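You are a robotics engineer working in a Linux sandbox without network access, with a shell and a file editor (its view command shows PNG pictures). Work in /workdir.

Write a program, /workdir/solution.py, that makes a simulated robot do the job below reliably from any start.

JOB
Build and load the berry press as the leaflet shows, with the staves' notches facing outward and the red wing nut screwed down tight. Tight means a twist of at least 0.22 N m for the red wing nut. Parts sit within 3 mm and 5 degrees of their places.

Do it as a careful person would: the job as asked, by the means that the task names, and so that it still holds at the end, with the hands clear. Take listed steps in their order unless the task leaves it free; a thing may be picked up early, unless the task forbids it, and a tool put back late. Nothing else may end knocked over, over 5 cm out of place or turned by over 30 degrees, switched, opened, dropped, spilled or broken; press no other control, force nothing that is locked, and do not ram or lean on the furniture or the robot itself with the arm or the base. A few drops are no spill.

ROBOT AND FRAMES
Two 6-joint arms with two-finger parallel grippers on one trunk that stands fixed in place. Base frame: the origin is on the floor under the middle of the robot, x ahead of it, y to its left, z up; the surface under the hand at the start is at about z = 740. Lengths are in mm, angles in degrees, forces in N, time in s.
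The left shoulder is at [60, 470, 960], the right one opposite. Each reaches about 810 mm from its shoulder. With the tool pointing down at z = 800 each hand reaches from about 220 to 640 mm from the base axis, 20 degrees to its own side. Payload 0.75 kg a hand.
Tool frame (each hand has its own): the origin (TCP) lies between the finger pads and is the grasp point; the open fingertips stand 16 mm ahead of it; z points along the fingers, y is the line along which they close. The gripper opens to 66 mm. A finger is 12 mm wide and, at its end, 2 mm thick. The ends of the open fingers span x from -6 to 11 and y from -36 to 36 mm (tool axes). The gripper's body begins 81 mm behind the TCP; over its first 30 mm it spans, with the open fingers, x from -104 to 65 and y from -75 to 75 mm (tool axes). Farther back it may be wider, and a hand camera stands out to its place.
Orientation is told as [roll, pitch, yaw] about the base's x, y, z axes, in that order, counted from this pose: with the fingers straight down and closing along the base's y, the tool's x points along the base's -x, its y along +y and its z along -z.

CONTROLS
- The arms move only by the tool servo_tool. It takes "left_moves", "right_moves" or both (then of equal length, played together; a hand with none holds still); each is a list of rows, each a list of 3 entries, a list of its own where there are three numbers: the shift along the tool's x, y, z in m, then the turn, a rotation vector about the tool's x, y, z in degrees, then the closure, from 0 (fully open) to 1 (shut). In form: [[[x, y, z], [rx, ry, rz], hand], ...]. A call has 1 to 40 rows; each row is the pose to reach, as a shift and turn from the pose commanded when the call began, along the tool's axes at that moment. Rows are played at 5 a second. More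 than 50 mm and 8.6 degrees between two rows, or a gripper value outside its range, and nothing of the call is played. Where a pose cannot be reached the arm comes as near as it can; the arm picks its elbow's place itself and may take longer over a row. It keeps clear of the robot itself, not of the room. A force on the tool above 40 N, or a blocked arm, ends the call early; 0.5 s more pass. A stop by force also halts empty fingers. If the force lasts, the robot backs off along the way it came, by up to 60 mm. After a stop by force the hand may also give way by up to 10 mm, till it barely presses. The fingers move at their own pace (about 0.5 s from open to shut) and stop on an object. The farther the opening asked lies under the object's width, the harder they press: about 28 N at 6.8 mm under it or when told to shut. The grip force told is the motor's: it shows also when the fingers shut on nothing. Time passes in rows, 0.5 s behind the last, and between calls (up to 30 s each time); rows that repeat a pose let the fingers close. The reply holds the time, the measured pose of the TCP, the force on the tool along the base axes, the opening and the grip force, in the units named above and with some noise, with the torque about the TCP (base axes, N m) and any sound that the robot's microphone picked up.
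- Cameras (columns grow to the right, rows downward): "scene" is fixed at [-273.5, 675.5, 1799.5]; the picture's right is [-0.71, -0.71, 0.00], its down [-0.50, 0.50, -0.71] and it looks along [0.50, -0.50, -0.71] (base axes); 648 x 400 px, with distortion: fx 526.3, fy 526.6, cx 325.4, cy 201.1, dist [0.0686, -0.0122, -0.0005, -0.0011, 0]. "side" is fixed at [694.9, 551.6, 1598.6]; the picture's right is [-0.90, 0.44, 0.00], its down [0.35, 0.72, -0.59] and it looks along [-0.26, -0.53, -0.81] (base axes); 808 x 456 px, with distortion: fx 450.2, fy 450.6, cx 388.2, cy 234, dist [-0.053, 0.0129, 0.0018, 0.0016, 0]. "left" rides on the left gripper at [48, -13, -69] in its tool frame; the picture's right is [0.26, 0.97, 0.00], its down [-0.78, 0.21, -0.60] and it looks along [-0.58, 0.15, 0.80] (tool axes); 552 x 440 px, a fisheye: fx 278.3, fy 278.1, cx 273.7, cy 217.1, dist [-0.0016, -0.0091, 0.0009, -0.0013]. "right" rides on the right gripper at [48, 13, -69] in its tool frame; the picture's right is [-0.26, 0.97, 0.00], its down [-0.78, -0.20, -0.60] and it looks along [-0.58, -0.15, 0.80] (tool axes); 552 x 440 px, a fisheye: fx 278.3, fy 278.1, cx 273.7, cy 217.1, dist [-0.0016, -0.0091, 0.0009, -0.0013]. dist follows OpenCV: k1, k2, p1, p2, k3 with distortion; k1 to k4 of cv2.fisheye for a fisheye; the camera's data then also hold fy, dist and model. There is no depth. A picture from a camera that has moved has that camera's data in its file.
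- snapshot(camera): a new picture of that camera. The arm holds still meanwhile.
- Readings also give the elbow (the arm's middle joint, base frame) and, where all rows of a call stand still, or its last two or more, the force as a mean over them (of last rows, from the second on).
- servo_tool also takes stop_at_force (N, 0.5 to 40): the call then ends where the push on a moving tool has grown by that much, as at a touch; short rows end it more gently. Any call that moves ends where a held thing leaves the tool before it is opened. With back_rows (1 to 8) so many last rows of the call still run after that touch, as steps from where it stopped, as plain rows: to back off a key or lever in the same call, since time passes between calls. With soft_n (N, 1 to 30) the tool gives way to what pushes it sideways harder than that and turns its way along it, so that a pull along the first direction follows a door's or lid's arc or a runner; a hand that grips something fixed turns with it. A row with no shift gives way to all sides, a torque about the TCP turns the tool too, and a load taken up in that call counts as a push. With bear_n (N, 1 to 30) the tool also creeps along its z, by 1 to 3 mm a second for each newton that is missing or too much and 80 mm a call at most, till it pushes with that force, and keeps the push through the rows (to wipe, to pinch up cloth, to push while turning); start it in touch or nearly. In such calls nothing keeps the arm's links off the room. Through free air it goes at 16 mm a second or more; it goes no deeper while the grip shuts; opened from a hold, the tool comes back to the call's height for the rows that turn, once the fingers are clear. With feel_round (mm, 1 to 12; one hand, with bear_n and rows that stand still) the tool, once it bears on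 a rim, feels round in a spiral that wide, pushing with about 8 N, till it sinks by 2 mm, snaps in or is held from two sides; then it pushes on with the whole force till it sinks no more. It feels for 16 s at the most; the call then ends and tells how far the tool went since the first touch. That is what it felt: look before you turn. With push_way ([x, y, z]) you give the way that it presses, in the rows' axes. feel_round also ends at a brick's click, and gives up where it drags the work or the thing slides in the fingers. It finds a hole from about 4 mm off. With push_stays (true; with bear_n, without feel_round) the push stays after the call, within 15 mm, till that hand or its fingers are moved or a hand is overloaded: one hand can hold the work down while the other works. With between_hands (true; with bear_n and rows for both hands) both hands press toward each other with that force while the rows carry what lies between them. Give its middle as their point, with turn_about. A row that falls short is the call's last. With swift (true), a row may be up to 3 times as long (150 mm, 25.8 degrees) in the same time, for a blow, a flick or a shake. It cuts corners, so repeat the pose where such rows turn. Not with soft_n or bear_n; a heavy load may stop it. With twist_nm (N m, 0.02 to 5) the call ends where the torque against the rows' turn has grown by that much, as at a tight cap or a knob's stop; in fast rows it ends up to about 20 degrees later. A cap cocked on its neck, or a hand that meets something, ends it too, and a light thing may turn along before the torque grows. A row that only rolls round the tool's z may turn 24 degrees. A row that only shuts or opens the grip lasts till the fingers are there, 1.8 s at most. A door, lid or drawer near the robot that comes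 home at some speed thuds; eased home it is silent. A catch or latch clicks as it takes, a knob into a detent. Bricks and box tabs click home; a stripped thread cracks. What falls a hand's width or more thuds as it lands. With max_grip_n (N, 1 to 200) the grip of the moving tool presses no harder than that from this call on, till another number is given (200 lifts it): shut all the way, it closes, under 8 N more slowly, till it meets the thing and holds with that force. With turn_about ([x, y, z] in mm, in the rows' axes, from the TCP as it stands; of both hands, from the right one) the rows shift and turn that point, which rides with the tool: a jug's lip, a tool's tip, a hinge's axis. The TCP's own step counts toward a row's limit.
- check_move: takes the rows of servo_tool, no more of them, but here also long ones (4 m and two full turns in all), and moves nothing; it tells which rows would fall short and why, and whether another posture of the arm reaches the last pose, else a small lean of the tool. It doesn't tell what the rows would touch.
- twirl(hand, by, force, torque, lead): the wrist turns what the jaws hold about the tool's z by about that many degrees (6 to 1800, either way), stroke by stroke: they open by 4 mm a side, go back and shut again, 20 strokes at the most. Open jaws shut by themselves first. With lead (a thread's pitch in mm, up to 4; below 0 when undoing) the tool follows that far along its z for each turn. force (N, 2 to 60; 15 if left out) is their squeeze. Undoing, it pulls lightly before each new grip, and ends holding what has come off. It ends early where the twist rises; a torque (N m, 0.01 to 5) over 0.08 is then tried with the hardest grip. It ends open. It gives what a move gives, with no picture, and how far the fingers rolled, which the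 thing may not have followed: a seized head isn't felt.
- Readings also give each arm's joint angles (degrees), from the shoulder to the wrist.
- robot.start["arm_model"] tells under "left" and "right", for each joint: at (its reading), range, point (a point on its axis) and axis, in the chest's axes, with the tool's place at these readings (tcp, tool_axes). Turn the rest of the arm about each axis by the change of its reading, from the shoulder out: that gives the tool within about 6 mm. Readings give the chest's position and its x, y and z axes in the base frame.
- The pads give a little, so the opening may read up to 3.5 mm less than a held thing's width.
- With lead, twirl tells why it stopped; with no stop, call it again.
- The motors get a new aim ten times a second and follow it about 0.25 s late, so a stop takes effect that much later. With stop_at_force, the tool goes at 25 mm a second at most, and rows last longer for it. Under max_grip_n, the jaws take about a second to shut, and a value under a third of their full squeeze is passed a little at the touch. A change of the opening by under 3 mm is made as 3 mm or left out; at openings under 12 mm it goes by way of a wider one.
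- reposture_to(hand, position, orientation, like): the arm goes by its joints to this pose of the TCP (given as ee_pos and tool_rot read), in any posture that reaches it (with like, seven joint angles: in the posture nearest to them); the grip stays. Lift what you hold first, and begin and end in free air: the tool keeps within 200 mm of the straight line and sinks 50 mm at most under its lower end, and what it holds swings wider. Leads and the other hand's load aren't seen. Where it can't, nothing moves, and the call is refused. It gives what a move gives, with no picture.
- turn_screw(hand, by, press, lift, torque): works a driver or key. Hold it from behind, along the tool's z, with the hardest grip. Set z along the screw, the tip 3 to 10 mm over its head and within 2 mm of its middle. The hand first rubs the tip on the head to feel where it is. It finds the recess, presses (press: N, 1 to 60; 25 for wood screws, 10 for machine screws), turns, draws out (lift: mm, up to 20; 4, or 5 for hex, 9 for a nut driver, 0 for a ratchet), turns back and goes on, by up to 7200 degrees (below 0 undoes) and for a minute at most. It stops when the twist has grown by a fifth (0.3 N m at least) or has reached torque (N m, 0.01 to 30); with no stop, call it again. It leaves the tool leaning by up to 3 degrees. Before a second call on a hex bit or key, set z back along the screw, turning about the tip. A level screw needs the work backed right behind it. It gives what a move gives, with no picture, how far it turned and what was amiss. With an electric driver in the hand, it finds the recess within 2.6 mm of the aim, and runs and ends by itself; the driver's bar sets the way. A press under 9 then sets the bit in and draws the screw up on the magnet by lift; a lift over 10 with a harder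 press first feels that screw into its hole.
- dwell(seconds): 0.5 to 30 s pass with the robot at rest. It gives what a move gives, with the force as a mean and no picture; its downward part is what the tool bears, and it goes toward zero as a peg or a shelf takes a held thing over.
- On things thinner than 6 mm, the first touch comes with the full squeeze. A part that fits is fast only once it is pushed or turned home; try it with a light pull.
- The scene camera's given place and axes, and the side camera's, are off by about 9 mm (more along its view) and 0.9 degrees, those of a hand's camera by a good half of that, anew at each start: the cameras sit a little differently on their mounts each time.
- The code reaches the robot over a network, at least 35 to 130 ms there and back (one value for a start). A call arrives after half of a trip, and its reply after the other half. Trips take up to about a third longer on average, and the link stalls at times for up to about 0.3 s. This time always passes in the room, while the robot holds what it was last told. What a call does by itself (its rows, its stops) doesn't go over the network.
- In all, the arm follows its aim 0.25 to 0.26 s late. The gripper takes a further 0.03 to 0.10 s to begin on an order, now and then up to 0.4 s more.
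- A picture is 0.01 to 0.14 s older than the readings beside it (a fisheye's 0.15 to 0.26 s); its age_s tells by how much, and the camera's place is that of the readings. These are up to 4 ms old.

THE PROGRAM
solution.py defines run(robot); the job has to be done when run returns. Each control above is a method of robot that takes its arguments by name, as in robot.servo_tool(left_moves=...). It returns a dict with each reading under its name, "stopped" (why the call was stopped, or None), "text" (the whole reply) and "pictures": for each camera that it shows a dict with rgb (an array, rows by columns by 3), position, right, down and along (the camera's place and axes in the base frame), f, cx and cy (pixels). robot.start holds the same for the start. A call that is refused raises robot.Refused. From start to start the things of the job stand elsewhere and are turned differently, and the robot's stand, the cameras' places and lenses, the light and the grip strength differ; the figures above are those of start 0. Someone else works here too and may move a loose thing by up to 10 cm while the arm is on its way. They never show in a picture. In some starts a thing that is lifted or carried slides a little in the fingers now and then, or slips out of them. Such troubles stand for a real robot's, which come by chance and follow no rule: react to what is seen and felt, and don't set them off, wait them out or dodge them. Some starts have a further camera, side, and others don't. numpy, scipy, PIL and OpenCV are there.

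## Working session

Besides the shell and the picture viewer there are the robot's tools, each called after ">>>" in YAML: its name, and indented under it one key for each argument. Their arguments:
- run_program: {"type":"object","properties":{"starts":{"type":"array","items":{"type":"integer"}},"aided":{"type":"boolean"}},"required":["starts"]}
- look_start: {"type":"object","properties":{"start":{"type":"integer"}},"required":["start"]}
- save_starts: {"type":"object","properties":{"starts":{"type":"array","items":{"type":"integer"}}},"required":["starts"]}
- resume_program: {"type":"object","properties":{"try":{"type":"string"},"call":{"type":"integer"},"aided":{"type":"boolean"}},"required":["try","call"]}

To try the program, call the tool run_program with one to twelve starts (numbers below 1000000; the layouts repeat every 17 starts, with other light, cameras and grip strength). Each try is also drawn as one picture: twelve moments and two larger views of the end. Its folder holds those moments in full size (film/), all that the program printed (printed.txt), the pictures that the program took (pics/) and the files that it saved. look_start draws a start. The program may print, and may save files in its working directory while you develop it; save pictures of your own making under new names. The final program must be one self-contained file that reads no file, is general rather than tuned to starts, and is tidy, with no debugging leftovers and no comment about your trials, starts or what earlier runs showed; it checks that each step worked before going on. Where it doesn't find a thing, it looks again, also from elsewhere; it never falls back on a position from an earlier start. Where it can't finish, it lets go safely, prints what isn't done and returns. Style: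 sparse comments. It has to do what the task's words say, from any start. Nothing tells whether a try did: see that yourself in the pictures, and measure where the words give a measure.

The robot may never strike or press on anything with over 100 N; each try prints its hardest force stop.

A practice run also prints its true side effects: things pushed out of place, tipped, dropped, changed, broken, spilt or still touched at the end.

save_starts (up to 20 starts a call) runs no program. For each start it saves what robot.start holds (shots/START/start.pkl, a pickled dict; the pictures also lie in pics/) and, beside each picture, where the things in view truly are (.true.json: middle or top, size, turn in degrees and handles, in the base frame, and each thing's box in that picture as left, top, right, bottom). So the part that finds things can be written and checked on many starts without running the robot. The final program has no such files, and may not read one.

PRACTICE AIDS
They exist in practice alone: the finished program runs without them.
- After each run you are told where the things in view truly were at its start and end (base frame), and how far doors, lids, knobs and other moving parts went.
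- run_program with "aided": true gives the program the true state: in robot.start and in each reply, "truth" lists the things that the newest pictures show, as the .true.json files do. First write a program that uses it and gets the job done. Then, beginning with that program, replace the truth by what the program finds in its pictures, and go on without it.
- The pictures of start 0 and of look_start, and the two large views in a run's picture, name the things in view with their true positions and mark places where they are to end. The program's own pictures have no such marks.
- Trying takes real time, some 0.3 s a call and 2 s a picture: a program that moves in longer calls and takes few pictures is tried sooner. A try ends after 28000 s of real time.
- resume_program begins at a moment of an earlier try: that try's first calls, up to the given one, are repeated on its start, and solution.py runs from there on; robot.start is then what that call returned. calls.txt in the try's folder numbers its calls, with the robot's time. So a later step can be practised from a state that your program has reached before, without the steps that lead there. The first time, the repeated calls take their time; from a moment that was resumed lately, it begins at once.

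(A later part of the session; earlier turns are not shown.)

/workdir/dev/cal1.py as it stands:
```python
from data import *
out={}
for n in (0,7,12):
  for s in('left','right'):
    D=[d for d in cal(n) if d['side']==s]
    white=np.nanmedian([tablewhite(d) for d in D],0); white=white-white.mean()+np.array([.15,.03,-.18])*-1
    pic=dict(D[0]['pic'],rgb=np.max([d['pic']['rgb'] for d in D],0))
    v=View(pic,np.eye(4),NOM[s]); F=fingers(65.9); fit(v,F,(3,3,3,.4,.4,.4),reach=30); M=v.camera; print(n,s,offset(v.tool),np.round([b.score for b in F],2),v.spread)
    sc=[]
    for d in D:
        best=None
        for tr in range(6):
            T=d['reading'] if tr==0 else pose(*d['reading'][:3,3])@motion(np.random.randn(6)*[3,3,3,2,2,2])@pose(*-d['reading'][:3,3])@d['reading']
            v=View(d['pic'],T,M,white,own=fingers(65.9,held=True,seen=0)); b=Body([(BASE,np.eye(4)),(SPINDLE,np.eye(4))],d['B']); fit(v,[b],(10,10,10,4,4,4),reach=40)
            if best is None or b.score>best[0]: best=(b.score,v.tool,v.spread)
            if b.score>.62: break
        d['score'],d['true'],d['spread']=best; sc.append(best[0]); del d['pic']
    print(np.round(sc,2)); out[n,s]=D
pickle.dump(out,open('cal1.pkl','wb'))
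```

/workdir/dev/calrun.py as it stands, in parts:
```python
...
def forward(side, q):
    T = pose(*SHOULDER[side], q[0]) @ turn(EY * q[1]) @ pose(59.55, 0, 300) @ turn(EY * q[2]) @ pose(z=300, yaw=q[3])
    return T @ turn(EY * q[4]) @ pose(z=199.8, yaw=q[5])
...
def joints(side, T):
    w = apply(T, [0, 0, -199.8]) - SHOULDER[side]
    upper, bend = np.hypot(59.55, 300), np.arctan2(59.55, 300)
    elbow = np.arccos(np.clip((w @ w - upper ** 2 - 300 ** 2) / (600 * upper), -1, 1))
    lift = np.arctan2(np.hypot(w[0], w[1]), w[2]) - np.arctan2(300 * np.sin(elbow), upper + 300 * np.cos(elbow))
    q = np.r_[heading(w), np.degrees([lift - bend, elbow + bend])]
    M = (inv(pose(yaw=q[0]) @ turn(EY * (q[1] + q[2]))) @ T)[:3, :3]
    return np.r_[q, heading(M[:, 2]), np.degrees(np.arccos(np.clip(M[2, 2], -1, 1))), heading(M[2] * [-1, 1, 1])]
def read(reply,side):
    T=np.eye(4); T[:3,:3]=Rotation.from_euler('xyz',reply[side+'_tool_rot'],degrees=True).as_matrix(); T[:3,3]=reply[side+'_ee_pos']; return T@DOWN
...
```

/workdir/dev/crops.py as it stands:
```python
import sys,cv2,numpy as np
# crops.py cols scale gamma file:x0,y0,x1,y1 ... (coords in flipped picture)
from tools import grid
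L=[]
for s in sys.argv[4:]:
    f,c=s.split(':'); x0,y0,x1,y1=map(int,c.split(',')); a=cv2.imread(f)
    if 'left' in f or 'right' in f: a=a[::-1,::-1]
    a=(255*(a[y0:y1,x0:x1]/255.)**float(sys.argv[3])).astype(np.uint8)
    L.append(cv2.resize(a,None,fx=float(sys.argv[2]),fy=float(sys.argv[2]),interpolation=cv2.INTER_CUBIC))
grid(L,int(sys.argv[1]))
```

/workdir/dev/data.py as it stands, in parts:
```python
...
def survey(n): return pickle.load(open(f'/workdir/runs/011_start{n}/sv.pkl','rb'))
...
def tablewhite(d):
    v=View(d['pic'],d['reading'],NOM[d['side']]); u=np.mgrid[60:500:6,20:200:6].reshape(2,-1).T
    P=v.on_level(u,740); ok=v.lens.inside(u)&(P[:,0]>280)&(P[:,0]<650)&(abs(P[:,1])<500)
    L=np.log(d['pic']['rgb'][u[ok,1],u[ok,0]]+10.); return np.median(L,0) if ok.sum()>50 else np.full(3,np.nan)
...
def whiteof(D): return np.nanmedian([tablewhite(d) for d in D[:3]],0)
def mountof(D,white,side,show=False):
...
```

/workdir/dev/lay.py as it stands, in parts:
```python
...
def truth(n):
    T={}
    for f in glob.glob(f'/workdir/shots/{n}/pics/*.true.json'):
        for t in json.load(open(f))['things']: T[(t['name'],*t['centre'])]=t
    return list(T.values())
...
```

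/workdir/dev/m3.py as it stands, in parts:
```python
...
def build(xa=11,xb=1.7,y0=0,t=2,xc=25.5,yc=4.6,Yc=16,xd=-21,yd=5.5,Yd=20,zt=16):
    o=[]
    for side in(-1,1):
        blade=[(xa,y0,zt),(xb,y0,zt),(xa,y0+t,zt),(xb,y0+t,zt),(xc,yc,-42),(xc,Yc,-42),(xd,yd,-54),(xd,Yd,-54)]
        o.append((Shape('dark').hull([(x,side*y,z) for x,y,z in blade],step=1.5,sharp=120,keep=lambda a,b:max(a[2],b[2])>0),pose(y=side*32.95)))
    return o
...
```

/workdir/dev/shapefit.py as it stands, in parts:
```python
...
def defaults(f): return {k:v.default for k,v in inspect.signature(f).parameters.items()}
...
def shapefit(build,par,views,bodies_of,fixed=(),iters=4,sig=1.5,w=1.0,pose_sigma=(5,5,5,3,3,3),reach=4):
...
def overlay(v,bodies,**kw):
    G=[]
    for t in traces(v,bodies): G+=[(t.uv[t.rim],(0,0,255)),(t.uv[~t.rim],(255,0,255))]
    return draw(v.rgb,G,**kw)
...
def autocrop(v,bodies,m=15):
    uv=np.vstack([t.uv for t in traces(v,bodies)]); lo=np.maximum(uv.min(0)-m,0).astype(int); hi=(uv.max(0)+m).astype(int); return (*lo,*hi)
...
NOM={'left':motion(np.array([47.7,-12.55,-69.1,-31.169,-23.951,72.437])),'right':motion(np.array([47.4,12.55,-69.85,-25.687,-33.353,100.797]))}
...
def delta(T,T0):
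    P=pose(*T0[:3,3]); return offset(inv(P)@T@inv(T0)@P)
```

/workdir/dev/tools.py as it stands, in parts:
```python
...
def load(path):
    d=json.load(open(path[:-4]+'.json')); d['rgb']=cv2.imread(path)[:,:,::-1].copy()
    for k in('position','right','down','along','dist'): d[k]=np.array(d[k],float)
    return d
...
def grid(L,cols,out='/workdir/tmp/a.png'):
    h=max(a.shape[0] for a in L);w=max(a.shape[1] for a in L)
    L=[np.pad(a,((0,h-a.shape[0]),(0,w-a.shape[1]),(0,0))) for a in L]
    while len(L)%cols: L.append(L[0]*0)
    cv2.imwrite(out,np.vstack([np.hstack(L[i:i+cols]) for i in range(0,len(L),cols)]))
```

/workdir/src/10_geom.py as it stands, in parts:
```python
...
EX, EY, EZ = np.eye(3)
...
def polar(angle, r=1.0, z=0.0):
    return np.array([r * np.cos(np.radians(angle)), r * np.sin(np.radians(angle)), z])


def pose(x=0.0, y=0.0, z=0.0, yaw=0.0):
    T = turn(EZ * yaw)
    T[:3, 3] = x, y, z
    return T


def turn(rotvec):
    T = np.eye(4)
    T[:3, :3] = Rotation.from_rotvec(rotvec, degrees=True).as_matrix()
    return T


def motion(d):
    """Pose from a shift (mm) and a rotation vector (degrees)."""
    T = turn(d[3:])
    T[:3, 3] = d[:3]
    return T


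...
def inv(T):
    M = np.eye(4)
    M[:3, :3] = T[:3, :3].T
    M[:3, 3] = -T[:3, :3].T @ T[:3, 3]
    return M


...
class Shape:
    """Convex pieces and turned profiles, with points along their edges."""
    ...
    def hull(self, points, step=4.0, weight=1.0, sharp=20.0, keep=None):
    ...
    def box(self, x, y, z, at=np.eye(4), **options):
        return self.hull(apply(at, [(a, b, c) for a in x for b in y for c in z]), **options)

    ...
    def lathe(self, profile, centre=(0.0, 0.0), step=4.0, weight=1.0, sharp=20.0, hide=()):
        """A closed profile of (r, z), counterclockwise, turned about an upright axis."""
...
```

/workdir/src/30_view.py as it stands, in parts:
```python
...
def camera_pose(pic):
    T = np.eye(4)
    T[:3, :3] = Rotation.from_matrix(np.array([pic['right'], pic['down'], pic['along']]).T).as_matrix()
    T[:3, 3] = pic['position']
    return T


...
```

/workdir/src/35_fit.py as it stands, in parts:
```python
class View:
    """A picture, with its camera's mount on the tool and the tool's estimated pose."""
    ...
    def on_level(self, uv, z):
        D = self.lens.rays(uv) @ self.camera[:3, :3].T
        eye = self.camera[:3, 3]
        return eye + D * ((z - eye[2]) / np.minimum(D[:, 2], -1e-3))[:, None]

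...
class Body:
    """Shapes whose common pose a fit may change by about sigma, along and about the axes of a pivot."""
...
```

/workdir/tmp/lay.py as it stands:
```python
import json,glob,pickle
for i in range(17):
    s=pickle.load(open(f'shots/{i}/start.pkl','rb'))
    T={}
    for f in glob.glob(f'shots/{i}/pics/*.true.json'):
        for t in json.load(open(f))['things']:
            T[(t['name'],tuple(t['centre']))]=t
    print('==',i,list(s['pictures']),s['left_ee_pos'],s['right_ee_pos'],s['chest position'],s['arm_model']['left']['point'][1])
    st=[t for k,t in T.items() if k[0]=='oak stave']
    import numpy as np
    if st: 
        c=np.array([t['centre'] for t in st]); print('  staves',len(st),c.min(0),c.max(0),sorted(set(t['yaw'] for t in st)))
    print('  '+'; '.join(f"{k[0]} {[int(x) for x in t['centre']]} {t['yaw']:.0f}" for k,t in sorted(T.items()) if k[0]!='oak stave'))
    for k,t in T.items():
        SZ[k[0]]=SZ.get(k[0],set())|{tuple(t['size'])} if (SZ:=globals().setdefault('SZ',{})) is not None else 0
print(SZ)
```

View /workdir/tmp/a.png

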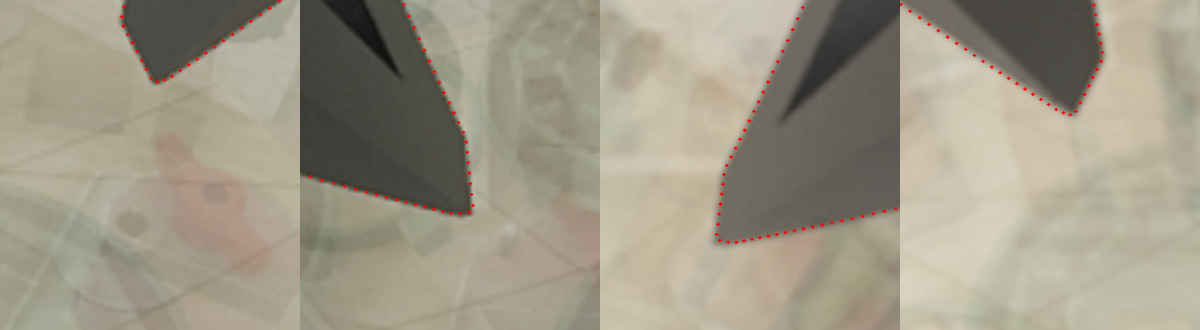

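```bash
cd /workdir; ls runs/007_start0/pics | grep png | tail -12 | tr '\n' ' '; L=runs/007_start0/pics; python3 dev/crops.py 4 2.2 .45 $L/051_left.png:200,40,370,260 $L/053_left.png:200,40,370,260 $L/058_left.png:200,40,370,260 $L/061_left.png:200,40,370,260
```

```text
043_left.png 046_left.png 051_left.png 054_left.png 056_left.png 059_left.png 061_left.png 064_right.png 066_right.png 069_right.png 071_right.png 074_right.png [ WARN:0@0.020] global loadsave.cpp:275 findDecoder imread_('runs/007_start0/pics/053_left.png'): can't open/read file: check file path/integrity
Traceback (most recent call last):
  File "/workdir/dev/crops.py", line 7, in <module>
    if 'left' in f or 'right' in f: a=a[::-1,::-1]
                                      ~^^^^^^^^^^^
TypeError: 'NoneType' object is not subscriptable
```

View /workdir/tmp/a.png

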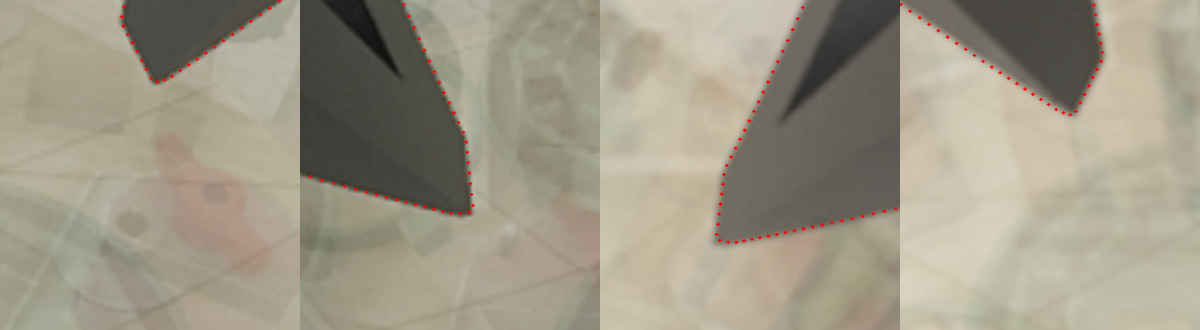

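```bash
cd /workdir; L=runs/007_start0/pics; python3 dev/crops.py 4 1.9 .45 $L/051_left.png:180,20,380,300 $L/054_left.png:180,20,380,300 $L/059_left.png:180,20,380,300 $L/061_left.png:180,20,380,300
```

```text
(no output)
```

View /workdir/tmp/a.png

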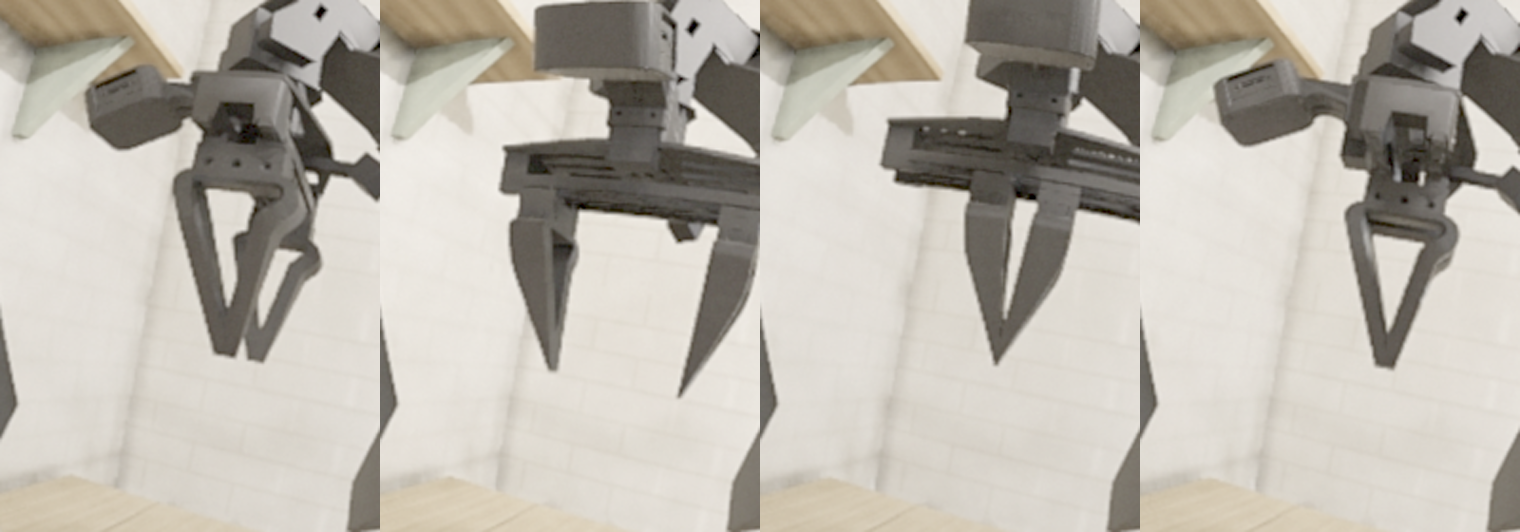

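```bash
cd /workdir/dev; cat > ../src/20_shapes.py <<'E'


def finger_shape(side):
    def points(rows):
        return [(x, side * y, z) for x, y, z in rows]
    blade = [(8.8, 0, 16), (-0.9, 0, 16), (8.8, 2.1, 16), (-0.9, 2.1, 16),
             (20.2, 5.7, -42), (20.2, 27.8, -42), (-25.8, 6.9, -54), (-25.8, 26, -54)]
    shape = Shape('dark').hull(points(blade), step=1.5, sharp=120, keep=lambda a, b: max(a[2], b[2]) > 0)
    swollen = [(x + np.sign(x - 4), y + (1 if i % 2 * (i > 3) or i in (2, 3) else -1), z + 1) for i, (x, y, z) in enumerate(blade)]
    shape.cover = Shape().hull(points(swollen), weight=0)
    knuckle = [(21, -41), (26, -46), (28, -54), (25, -61), (20, -80), (-26, -80), (-27, -52)]
    shape.cover.hull(points([(x, y, z) for x, z in knuckle for y in (4.5, 29)]), weight=0)
    return shape


FINGERS = {side: finger_shape(side) for side in (-1, 1)}


def fingers(width, **options):
    return [Body(FINGERS[side], pose(y=side * width / 2), **options) for side in (-1, 1)]
E
python3 - <<'E'
s=open('cal1.py').read()
a=s.index("    white=np"); b=s.index("    sc=[]")
s=s[:a]+"    white=np.nanmedian([tablewhite(d) for d in D],0); M=mountof(D,white,s); print(n,s,delta(M,NOM[s]))\n"+s[b:]
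s=s.replace("del d['pic']","d['M']=M; d['given']=inv(d['reading'])@camera_pose(d['pic']); del d['pic']")
open('cal1.py','w').write(s)
E
python3 cal1.py; cat > cal2.py <<'E'
from data import *
from scipy.optimize import least_squares
out=pickle.load(open('cal1.pkl','rb'))
def loads(side,q):
    r=np.radians; e=300*np.sin(r(q[1]))+59.55*np.cos(r(q[1])); w=300*np.sin(r(q[1]+q[2]))
    T=forward(side,q); z=T[:3,2]; u=polar(q[0]); h=200*z@u
    ax5=(pose(yaw=q[0])@turn(EY*(q[1]+q[2]))@pose(yaw=q[3])); t=np.cross(z,-EZ)
    return np.array([0,(e+.6*w+.2*h)/400,(w+.35*h)/300,t@ax5[:3,2],t@ax5[:3,1],0])
def model(d,x,use):
    q=joints(d['side'],d['reading']); dq=x[:6].copy()
    if 'g' in use: dq+=x[6:12]*loads(d['side'],q)
    if 'b' in use: dq+=x[12:18]*np.sign(d['dq'])
    T=forward(d['side'],q+dq)
    if 'm' in use: T=T@motion(x[18:24])
    if 'w' in use: T=pose(*d['B'][:3,3])@motion(x[24:30])@pose(*-d['B'][:3,3])@T
    return T
for use in ('','g','gb','gbm','gbmw'):
  print('use',use)
  for (n,s),D in out.items():
    sig=np.r_[[2]*6,[2]*6,[.5]*6,3,3,3,.5,.5,.5,3,3,3,.5,.5,.5]
    def res(x): return np.concatenate([np.r_[delta(d['true'],model(d,x,use))/[.5,.5,.5,.15,.15,.15]] for d in D]+[x/sig])
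    x=least_squares(res,np.zeros(30)).x; R=np.array([delta(d['true'],model(d,x,use)) for d in D])
    print(n,s[0],R.std(0),*([x[:6],x[7:11],x[12:18]] if use=='gb' else [x[18:24]] if use=='gbm' else [x[24:]] if use=='gbmw' else []))
E
python3 cal2.py
```

```text
0 left [-1.61 -1.84  1.04 -0.07 -0.04 -0.17]
[0.73 0.76 0.76 0.75 0.74 0.75 0.71 0.7  0.74 0.74 0.74 0.75 0.76 0.73 0.75 0.74 0.76 0.72]
0 right [-2.4   0.4  -1.12 -0.81  0.24  0.09]
[0.74 0.73 0.72 0.72 0.75 0.73 0.75 0.71 0.69 0.69 0.75 0.76 0.76 0.73 0.75 0.74 0.73 0.73]
7 left [  5.58  -1.   -11.08  -0.19  -0.    -0.25]
[0.71 0.72 0.72 0.71 0.72 0.72 0.71 0.67 0.69 0.68 0.66 0.72 0.72 0.72 0.7  0.7  0.69 0.69]
7 right [-0.97  2.07  5.63 -0.25 -0.33  0.21]
[0.72 0.72 0.74 0.74 0.75 0.72 0.73 0.67 0.72 0.75 0.73 0.74 0.72 0.74 0.74 0.74 0.74 0.72]
12 left [ 4.6   1.06 -4.98  0.02 -0.13  0.29]
[0.75 0.73 0.75 0.75 0.73 0.74 0.73 0.71 0.69 0.69 0.73 0.75 0.74 0.72 0.72 0.71 0.75 0.71]
12 right [-6.78  3.1   1.26 -0.28 -0.21  0.11]
[0.73 0.74 0.73 0.72 0.72 0.72 0.73 0.71 0.72 0.73 0.7  0.74 0.76 0.73 0.72 0.69 0.72 0.67]
use 
0 l [1.85 1.21 0.55 0.26 0.45 0.07]
0 r [0.36 0.88 0.57 0.24 0.18 0.16]
7 l [0.5  1.56 1.16 0.33 0.21 0.23]
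7 r [0.92 1.64 0.81 0.42 0.25 0.13]
12 l [1.49 2.5  1.52 0.29 0.3  0.18]
12 r [1.56 2.46 0.62 0.55 0.49 0.28]
use g
0 l [1.76 1.17 0.4  0.28 0.43 0.08]
0 r [0.33 0.83 0.55 0.26 0.18 0.16]
7 l [0.44 1.49 1.02 0.31 0.21 0.22]
7 r [0.84 1.64 0.69 0.41 0.24 0.13]
12 l [1.23 2.28 0.72 0.41 0.27 0.21]
12 r [1.61 2.51 0.47 0.54 0.44 0.28]
use gb
0 l [1.64 1.16 0.43 0.29 0.44 0.1 ] [-0.64 -0.93  0.65  0.86 -1.78 -1.46] [ 0.52  0.32  0.53 -0.52] [-0.02  0.07  0.08 -0.03  0.02  0.07]
0 r [0.31 0.82 0.56 0.24 0.18 0.17] [ 0.22 -0.36  0.58 -0.15 -1.11 -1.69] [-0.01  0.05  0.22  0.23] [ 0.02  0.01  0.    0.03  0.01 -0.03]
7 l [0.53 1.29 1.04 0.31 0.22 0.24] [-0.42 -1.76  2.14  0.22 -2.35 -2.3 ] [ 0.52 -0.38  0.64 -0.11] [ 0.04 -0.05 -0.12  0.03  0.02 -0.03]
7 r [0.84 1.61 0.71 0.41 0.23 0.13] [-0.37  0.67  1.78  0.18  0.04 -1.9 ] [-0.75 -1.83  0.18  0.23] [ 0.    0.01 -0.01  0.01 -0.04 -0.04]
12 l [1.21 2.28 0.73 0.39 0.27 0.22] [ 0.2  -3.03  3.42 -2.14 -3.48  0.12] [ 1.34 -0.7   0.97 -0.98] [ 0.    0.   -0.   -0.03 -0.06 -0.04]
12 r [1.64 2.27 0.65 0.56 0.44 0.32] [ 0.34 -1.28  1.22 -0.05 -2.74 -4.83] [0.3  0.71 0.34 0.15] [-0.02 -0.07 -0.13  0.    0.08  0.1 ]
use gbm
0 l [1.52 1.08 0.4  0.25 0.39 0.14] [ 0.18 -0.84 -0.86 -0.12 -0.23 -0.09]
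0 r [0.44 0.76 0.49 0.18 0.1  0.14] [-0.31  0.14 -0.05 -0.25 -0.   -0.1 ]
7 l [0.56 1.27 1.02 0.24 0.14 0.24] [ 0.07 -0.16  0.59 -0.14 -0.22 -0.14]
7 r [0.83 1.63 0.69 0.39 0.23 0.13] [-0.1  -0.04 -0.21  0.01 -0.17 -0.11]
12 l [1.07 2.19 0.77 0.35 0.3  0.13] [-0.36  0.15  4.13  0.34 -0.04  0.  ]
12 r [1.53 1.78 0.6  0.44 0.37 0.22] [-1.44  0.24  7.99 -0.14  0.25 -0.29]
use gbmw
0 l [1.47 0.73 0.39 0.19 0.4  0.1 ] [-1.47 -1.46 -0.28 -0.23 -0.13  0.52]
0 r [0.26 0.51 0.41 0.14 0.08 0.07] [-1.01  0.44  2.13  0.52 -0.12 -0.29]
7 l [0.46 0.61 0.52 0.17 0.09 0.1 ] [-1.79 -2.06 -1.8  -0.83  0.23  0.69]
7 r [0.76 1.6  0.52 0.38 0.2  0.11] [-0.    0.42  1.19  0.49  0.1  -0.06]
12 l [0.91 0.63 0.31 0.14 0.25 0.07] [-4.6   1.16  5.5  -0.72 -0.29  0.78]
12 r [1.39 1.69 0.42 0.4  0.36 0.25] [-2.76 -4.64 -5.27 -0.27  0.4   0.14]
```

```bash
cd /workdir/dev
cat > parts1.py <<'E'
from data import *
SV=survey(0); W={s:whiteof([d for d in SV if d['side']==s]) for s in NOM}; M={s:mountof([d for d in SV if d['side']==s],W[s],s) for s in NOM}
OFF={'left':np.array([-.64,-.5,.9,.86,-2.1,-1.46]),'right':np.array([.22,-.36,.62,-.15,-1.0,-1.69])}
GIV={s:inv(d['reading'])@camera_pose(d['pic']) for s in NOM for d in SV if d['side']==s}
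def v0(f):
    s='left' if 'left' in f else 'right'; pic=load(f); T=camera_pose(pic)@inv(GIV[s])
    return View(pic,forward(s,joints(s,T)+OFF[s]),M[s],W[s],own=fingers(65.9,held=True,seen=0))
def arc(R,a0,a1,n): return [polar(a,R)[:2] for a in np.linspace(a0,a1,n)]
def stave(w=14.5,t=7,zs=75,yt=2,zc=88,ytt=-1.5,yb=-5.5,zb=91,zf=5,ft=1.5,fw=1.5,tw=14.5,cw=2,H=95):
    s=Shape('oak'); s.hull([(a*x,b*y,z) for a in(-1,1) for b in(-1,1) for x,y,z in((w-fw,t-ft,0),(w,t,zf),(w,t,zs))],step=2.5,sharp=40)
    s.hull([(a*x,y,z) for a in(-1,1) for x,y,z in((tw,-t,zs),(tw,yt,zs),(tw,yt,zc),(tw-cw,ytt,H),(tw,yb,H),(tw,-t,zb))],step=2,sharp=40)
    return s
def hoop(Ri=66,Ro=73,H=16,L=92,lw=11,z0=0,z1=12,Rc=68,zc=4):
    s=Shape('green').lathe([(Rc,0),(Ro,0),(Ro,H),(Ri,H),(Ri,zc)],sharp=50)
    for g in(-1,1): s.box((g*(Ro-1),g*L),(-lw,lw),(z0,z1),step=2.5)
    return s
def bag(R=48.5,y0=10.5,H=62,zc=52,Rt=44,yt=12,zb=4,Rb=46):
    P=[]
    for r,y,z in((Rb,y0+1,0),(R,y0,zb),(R,y0,zc),(Rt,yt,H)):
        a=np.degrees(np.arcsin(y/r)); P+=[(*p,z) for p in arc(r,a,180-a,17)]
    return Shape('berry').hull(np.array(P)-[0,29.5,0],step=3,sharp=80)
def board(R=53,H=12,ky=28,kr=8,kh=40,y0=.3,hr=9):
    s=Shape('beech'); a=np.degrees(np.arcsin(y0/R))
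    s.hull([(*p,z) for p in arc(R,a,180-a,25) for z in(0,H)],step=3,sharp=40)
    s.lathe([(0,H),(kr,H),(kr,kh),(0,kh)],centre=(0,ky),step=2,hide=(1,))
    return s
def block(a=12,b=28,H=36): return Shape('walnut').box((-a,a),(-b,b),(0,H),step=2.5)
def plate(R=37,t=4,rb=15,H=18,rh=7.8): return Shape('grey').lathe([(rh,0),(R,0),(R,t),(rb,t),(rb,H),(rh,H)],step=2.5)
def nut(R=16,H=28,rh=7,L=45,t=5.5,z0=8,z1=27,zt=30,ze=18,xe=34):
    s=Shape('red').lathe([(rh,0),(R,0),(R,H),(rh,H)],step=2.5)
    for g in(-1,1): s.hull([(g*x,y,z) for y in(-t,t) for x,z in((14,z0),(xe,z0),(L,ze),(L,zt),(14,z1))],step=2.5,sharp=50)
    return s
R=lambda *n:[f'../runs/006_start0/pics/{k:03d}_right.png' for k in n]
Lf=lambda *n:[f'../runs/007_start0/pics/{k:03d}_left.png' for k in n]
def job(build,files,Ts,fixed,starts=1,zoom=2,show=(0,1,2)):
    V=[v0(f) for f in files]; S=build()
    for v in V: fit(v,[Body(S,T) for T in Ts],(5,5,5,.7,.7,.7),reach=24)
    par=shapefit(build,defaults(build),V,[Ts]*len(V),fixed=fixed,iters=5,w=2.5,sig=5,reach=10,pose_sigma=(4,4,4,.3,.3,.3))
    par=shapefit(build,par,V,[Ts]*len(V),fixed=fixed,iters=5,w=1,sig=3,pose_sigma=(4,4,4,.3,.3,.3))
    B=[Body(build(**par),T) for T in Ts]
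    return [overlay(V[i],B,s=zoom,crop=autocrop(V[i],B,8)) for i in show]
if __name__=='__main__':
    T=truth(0); of=lambda name,z:[pose(*t['centre'][:2],z,t['yaw']) for t in T if name in t['name']]
    for f,uv,z in(('068',(300,47),768),('068',(236,90),770),('079',(283,187),758)):
        print(f,v0(f'../runs/006_start0/pics/{f}_right.png').on_level([uv],z))
    G=job(stave,Lf(43,46,35,33,37,41),[T@pose(yaw=180) for T in of('stave',748)],('w','t','H'),zoom=2.2,show=(0,1))
    G+=job(hoop,Lf(29,24,26),of('hoop',740),('Ro','H'),zoom=1.2,show=(0,))
    grid(G,3)
E
time python3 parts1.py
```

```text
068 [[ 471.7  -335.66  768.  ]]
068 [[ 486.03 -374.78  770.  ]]
079 [[ 515.92 -165.45  758.  ]]
scores [0.58 0.6  0.59 0.65 0.49 0.65]
zs=77.1(0.1), yt=1.4(0.1), zc=90.5(0.6), ytt=-1.6(0.2), yb=-6.3(0.2), zb=92.6(0.5), zf=8.8(0.4), ft=7.3(0.3), fw=0.4(0.3), tw=13.9(0.1), cw=0.3(0.3)
scores [0.58 0.62 0.58 0.67 0.48 0.66]
zs=77.4(0.2), yt=1.4(0.1), zc=90.5(0.7), ytt=-1.6(0.2), yb=-6.6(0.1), zb=90.1(2.3), zf=8.3(0.4), ft=6.5(0.3), fw=-0.1(0.4), tw=14.0(0.1), cw=0.5(0.3)
scores [0.82 0.77 0.75]
Ri=67.3(0.2), L=89.8(0.5), lw=10.1(0.2), z0=1.0(4.5), z1=17.0(0.6), Rc=68.7(0.1), zc=6.2(3.6)
scores [0.84 0.76 0.74]
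Ri=67.0(0.2), L=90.6(0.6), lw=10.3(0.2), z0=1.2(2.9), z1=15.9(0.7), Rc=68.5(0.1), zc=9.1(2.5)
real	0m13.917s
user	0m13.974s
sys	0m0.088s
```

View /workdir/tmp/a.png

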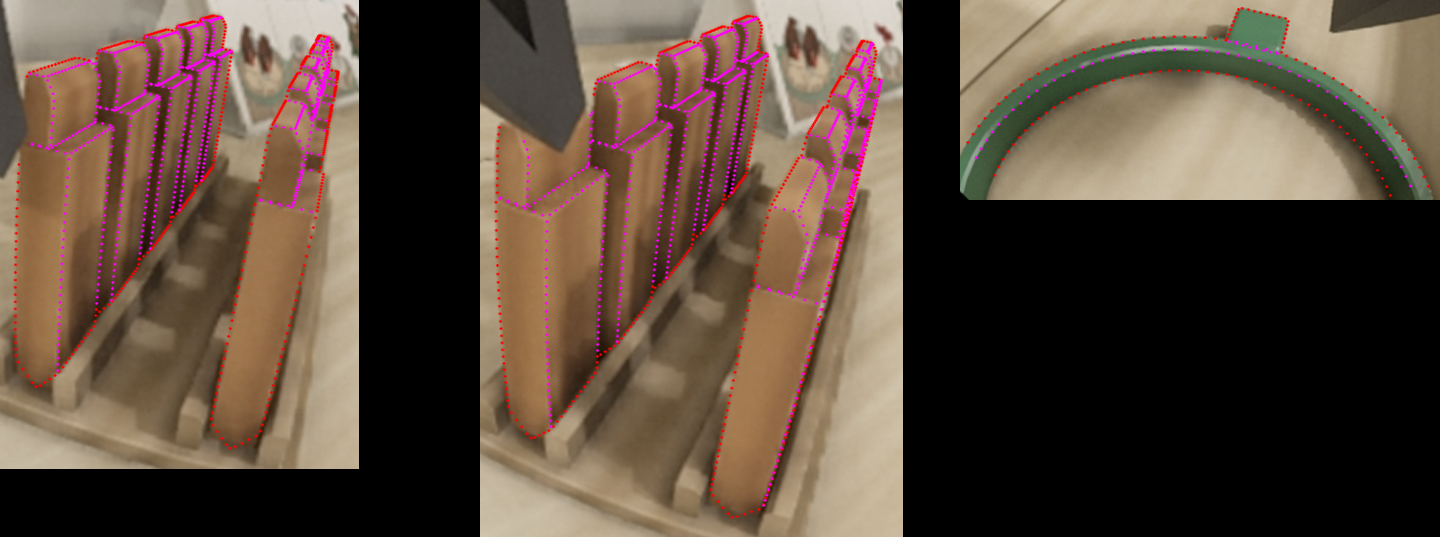

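```bash
cd /workdir/dev; cat > parts2.py <<'E'
from parts1 import *
T=truth(0); of=lambda name,z:[pose(*t['centre'][:2],z,t['yaw']) for t in T if name in t['name']]
G=job(bag,R(48,45,43),of('bag',744),('R','H'),zoom=1.5,show=(0,1))
G+=job(board,R(54,56,51),[of('board',740)[0]@pose(y=-26.5)],('R','kh'),zoom=2,show=(0,2))
G+=job(block,R(62,60,65),of('block',740),('a','b','H'),zoom=2,show=(0,))
G+=job(plate,R(79,82,77,43),[pose(516,-165,740)],(),zoom=2.5,show=(0,))
G+=job(nut,R(71,73,68),[pose(471.7,-335.7,740,-70)],(),zoom=2,show=(0,1))
grid(G,4)
E
time python3 parts2.py
```

```text
scores [0.34 0.37 0.7 ]
y0=11.8(0.2), zc=57.2(1.5), Rt=47.5(0.4), yt=13.1(0.7), zb=9.2(1.1), Rb=45.1(2.9)
scores [0.32 0.39 0.69]
y0=11.9(0.2), zc=57.1(1.4), Rt=47.2(0.5), yt=13.8(1.0), zb=10.2(2.2), Rb=45.0(0.7)
scores [0.54 0.33 0.33]
H=13.6(0.5), ky=27.3(0.5), kr=7.3(0.2), y0=0.9(0.6), hr=9.0(5.0)
scores [0.56 0.34 0.33]
H=13.6(0.5), ky=27.1(0.6), kr=7.6(0.3), y0=0.9(0.6), hr=9.0(3.0)Traceback (most recent call last):
  File "/workdir/dev/parts2.py", line 5, in <module>
    G+=job(block,R(62,60,65),of('block',740),('a','b','H'),zoom=2,show=(0,))
       ~~~^^^^^^^^^^^^^^^^^^^^^^^^^^^^^^^^^^^^^^^^^^^^^^^^^^^^^^^^^^^^^^^^^^
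  File "/workdir/dev/parts1.py", line 38, in job
    par=shapefit(build,defaults(build),V,[Ts]*len(V),fixed=fixed,iters=5,w=2.5,sig=5,reach=10,pose_sigma=(4,4,4,.3,.3,.3))
  File "/workdir/dev/shapefit.py", line 29, in shapefit
    Js.append(np.c_[np.array(cols).T,grad,np.radians(np.cross(t.P-v.tool[:3,3],grad))]); rs.append(r); ws.append(tr)
              ~~~~~^^^^^^^^^^^^^^^^^^^^^^^^^^^^^^^^^^^^^^^^^^^^^^^^^^^^^^^^^^^^^^^^^^^
    res = self.concatenate(tuple(objs), axis=axis)
ValueError: all the input array dimensions except for the concatenation axis must match exactly, but along dimension 0, the array at index 0 has size 0 and the array at index 1 has size 144

real	0m3.029s
user	0m3.170s
sys	0m0.040s
```

View /workdir/tmp/a.png

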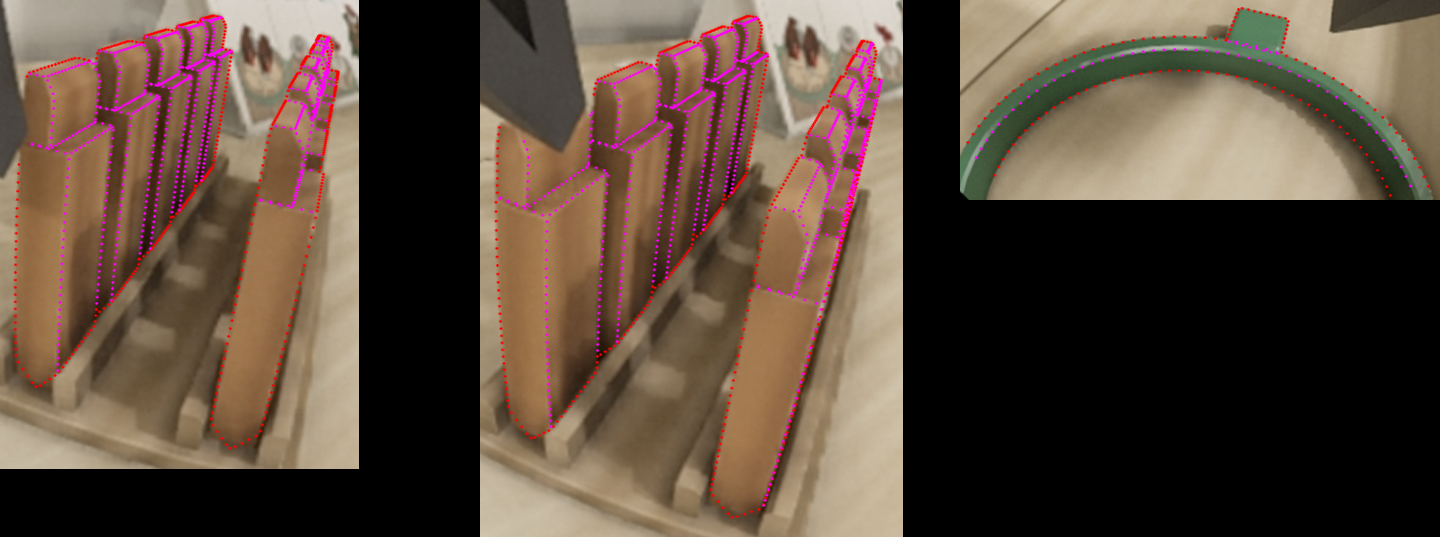

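```bash
cd /workdir/dev; sed -i "s/('a','b','H')/('b',)/" parts2.py; python3 parts2.py | tail -12 && echo done
```

```text
scores [0.73 0.88 0.87]
a=11.7(0.1), H=35.4(0.5)
scores [0.72 0.88 0.87]
a=11.7(0.1), H=35.6(0.5)
scores [0.64 0.6  0.51 0.62]
R=37.6(0.4), t=1.6(0.4), rb=15.9(0.2), H=15.4(0.4), rh=8.0(0.3)
scores [0.63 0.6  0.52 0.62]
R=37.7(0.4), t=1.6(0.5), rb=15.9(0.2), H=15.4(0.4), rh=7.6(0.4)
scores [0.76 0.74 0.53]
R=16.5(0.2), H=24.9(0.6), rh=6.7(0.2), L=44.1(0.6), t=5.2(0.1), z0=5.5(0.7), z1=24.7(0.7), zt=24.4(0.6), ze=14.2(0.9), xe=33.2(1.4)
scores [0.83 0.79 0.62]
R=16.6(0.3), H=24.8(0.6), rh=6.7(0.2), L=44.0(0.6), t=5.3(0.2), z0=5.4(0.6), z1=24.1(0.7), zt=24.4(0.6), ze=13.8(0.9), xe=33.2(1.3)
done
```

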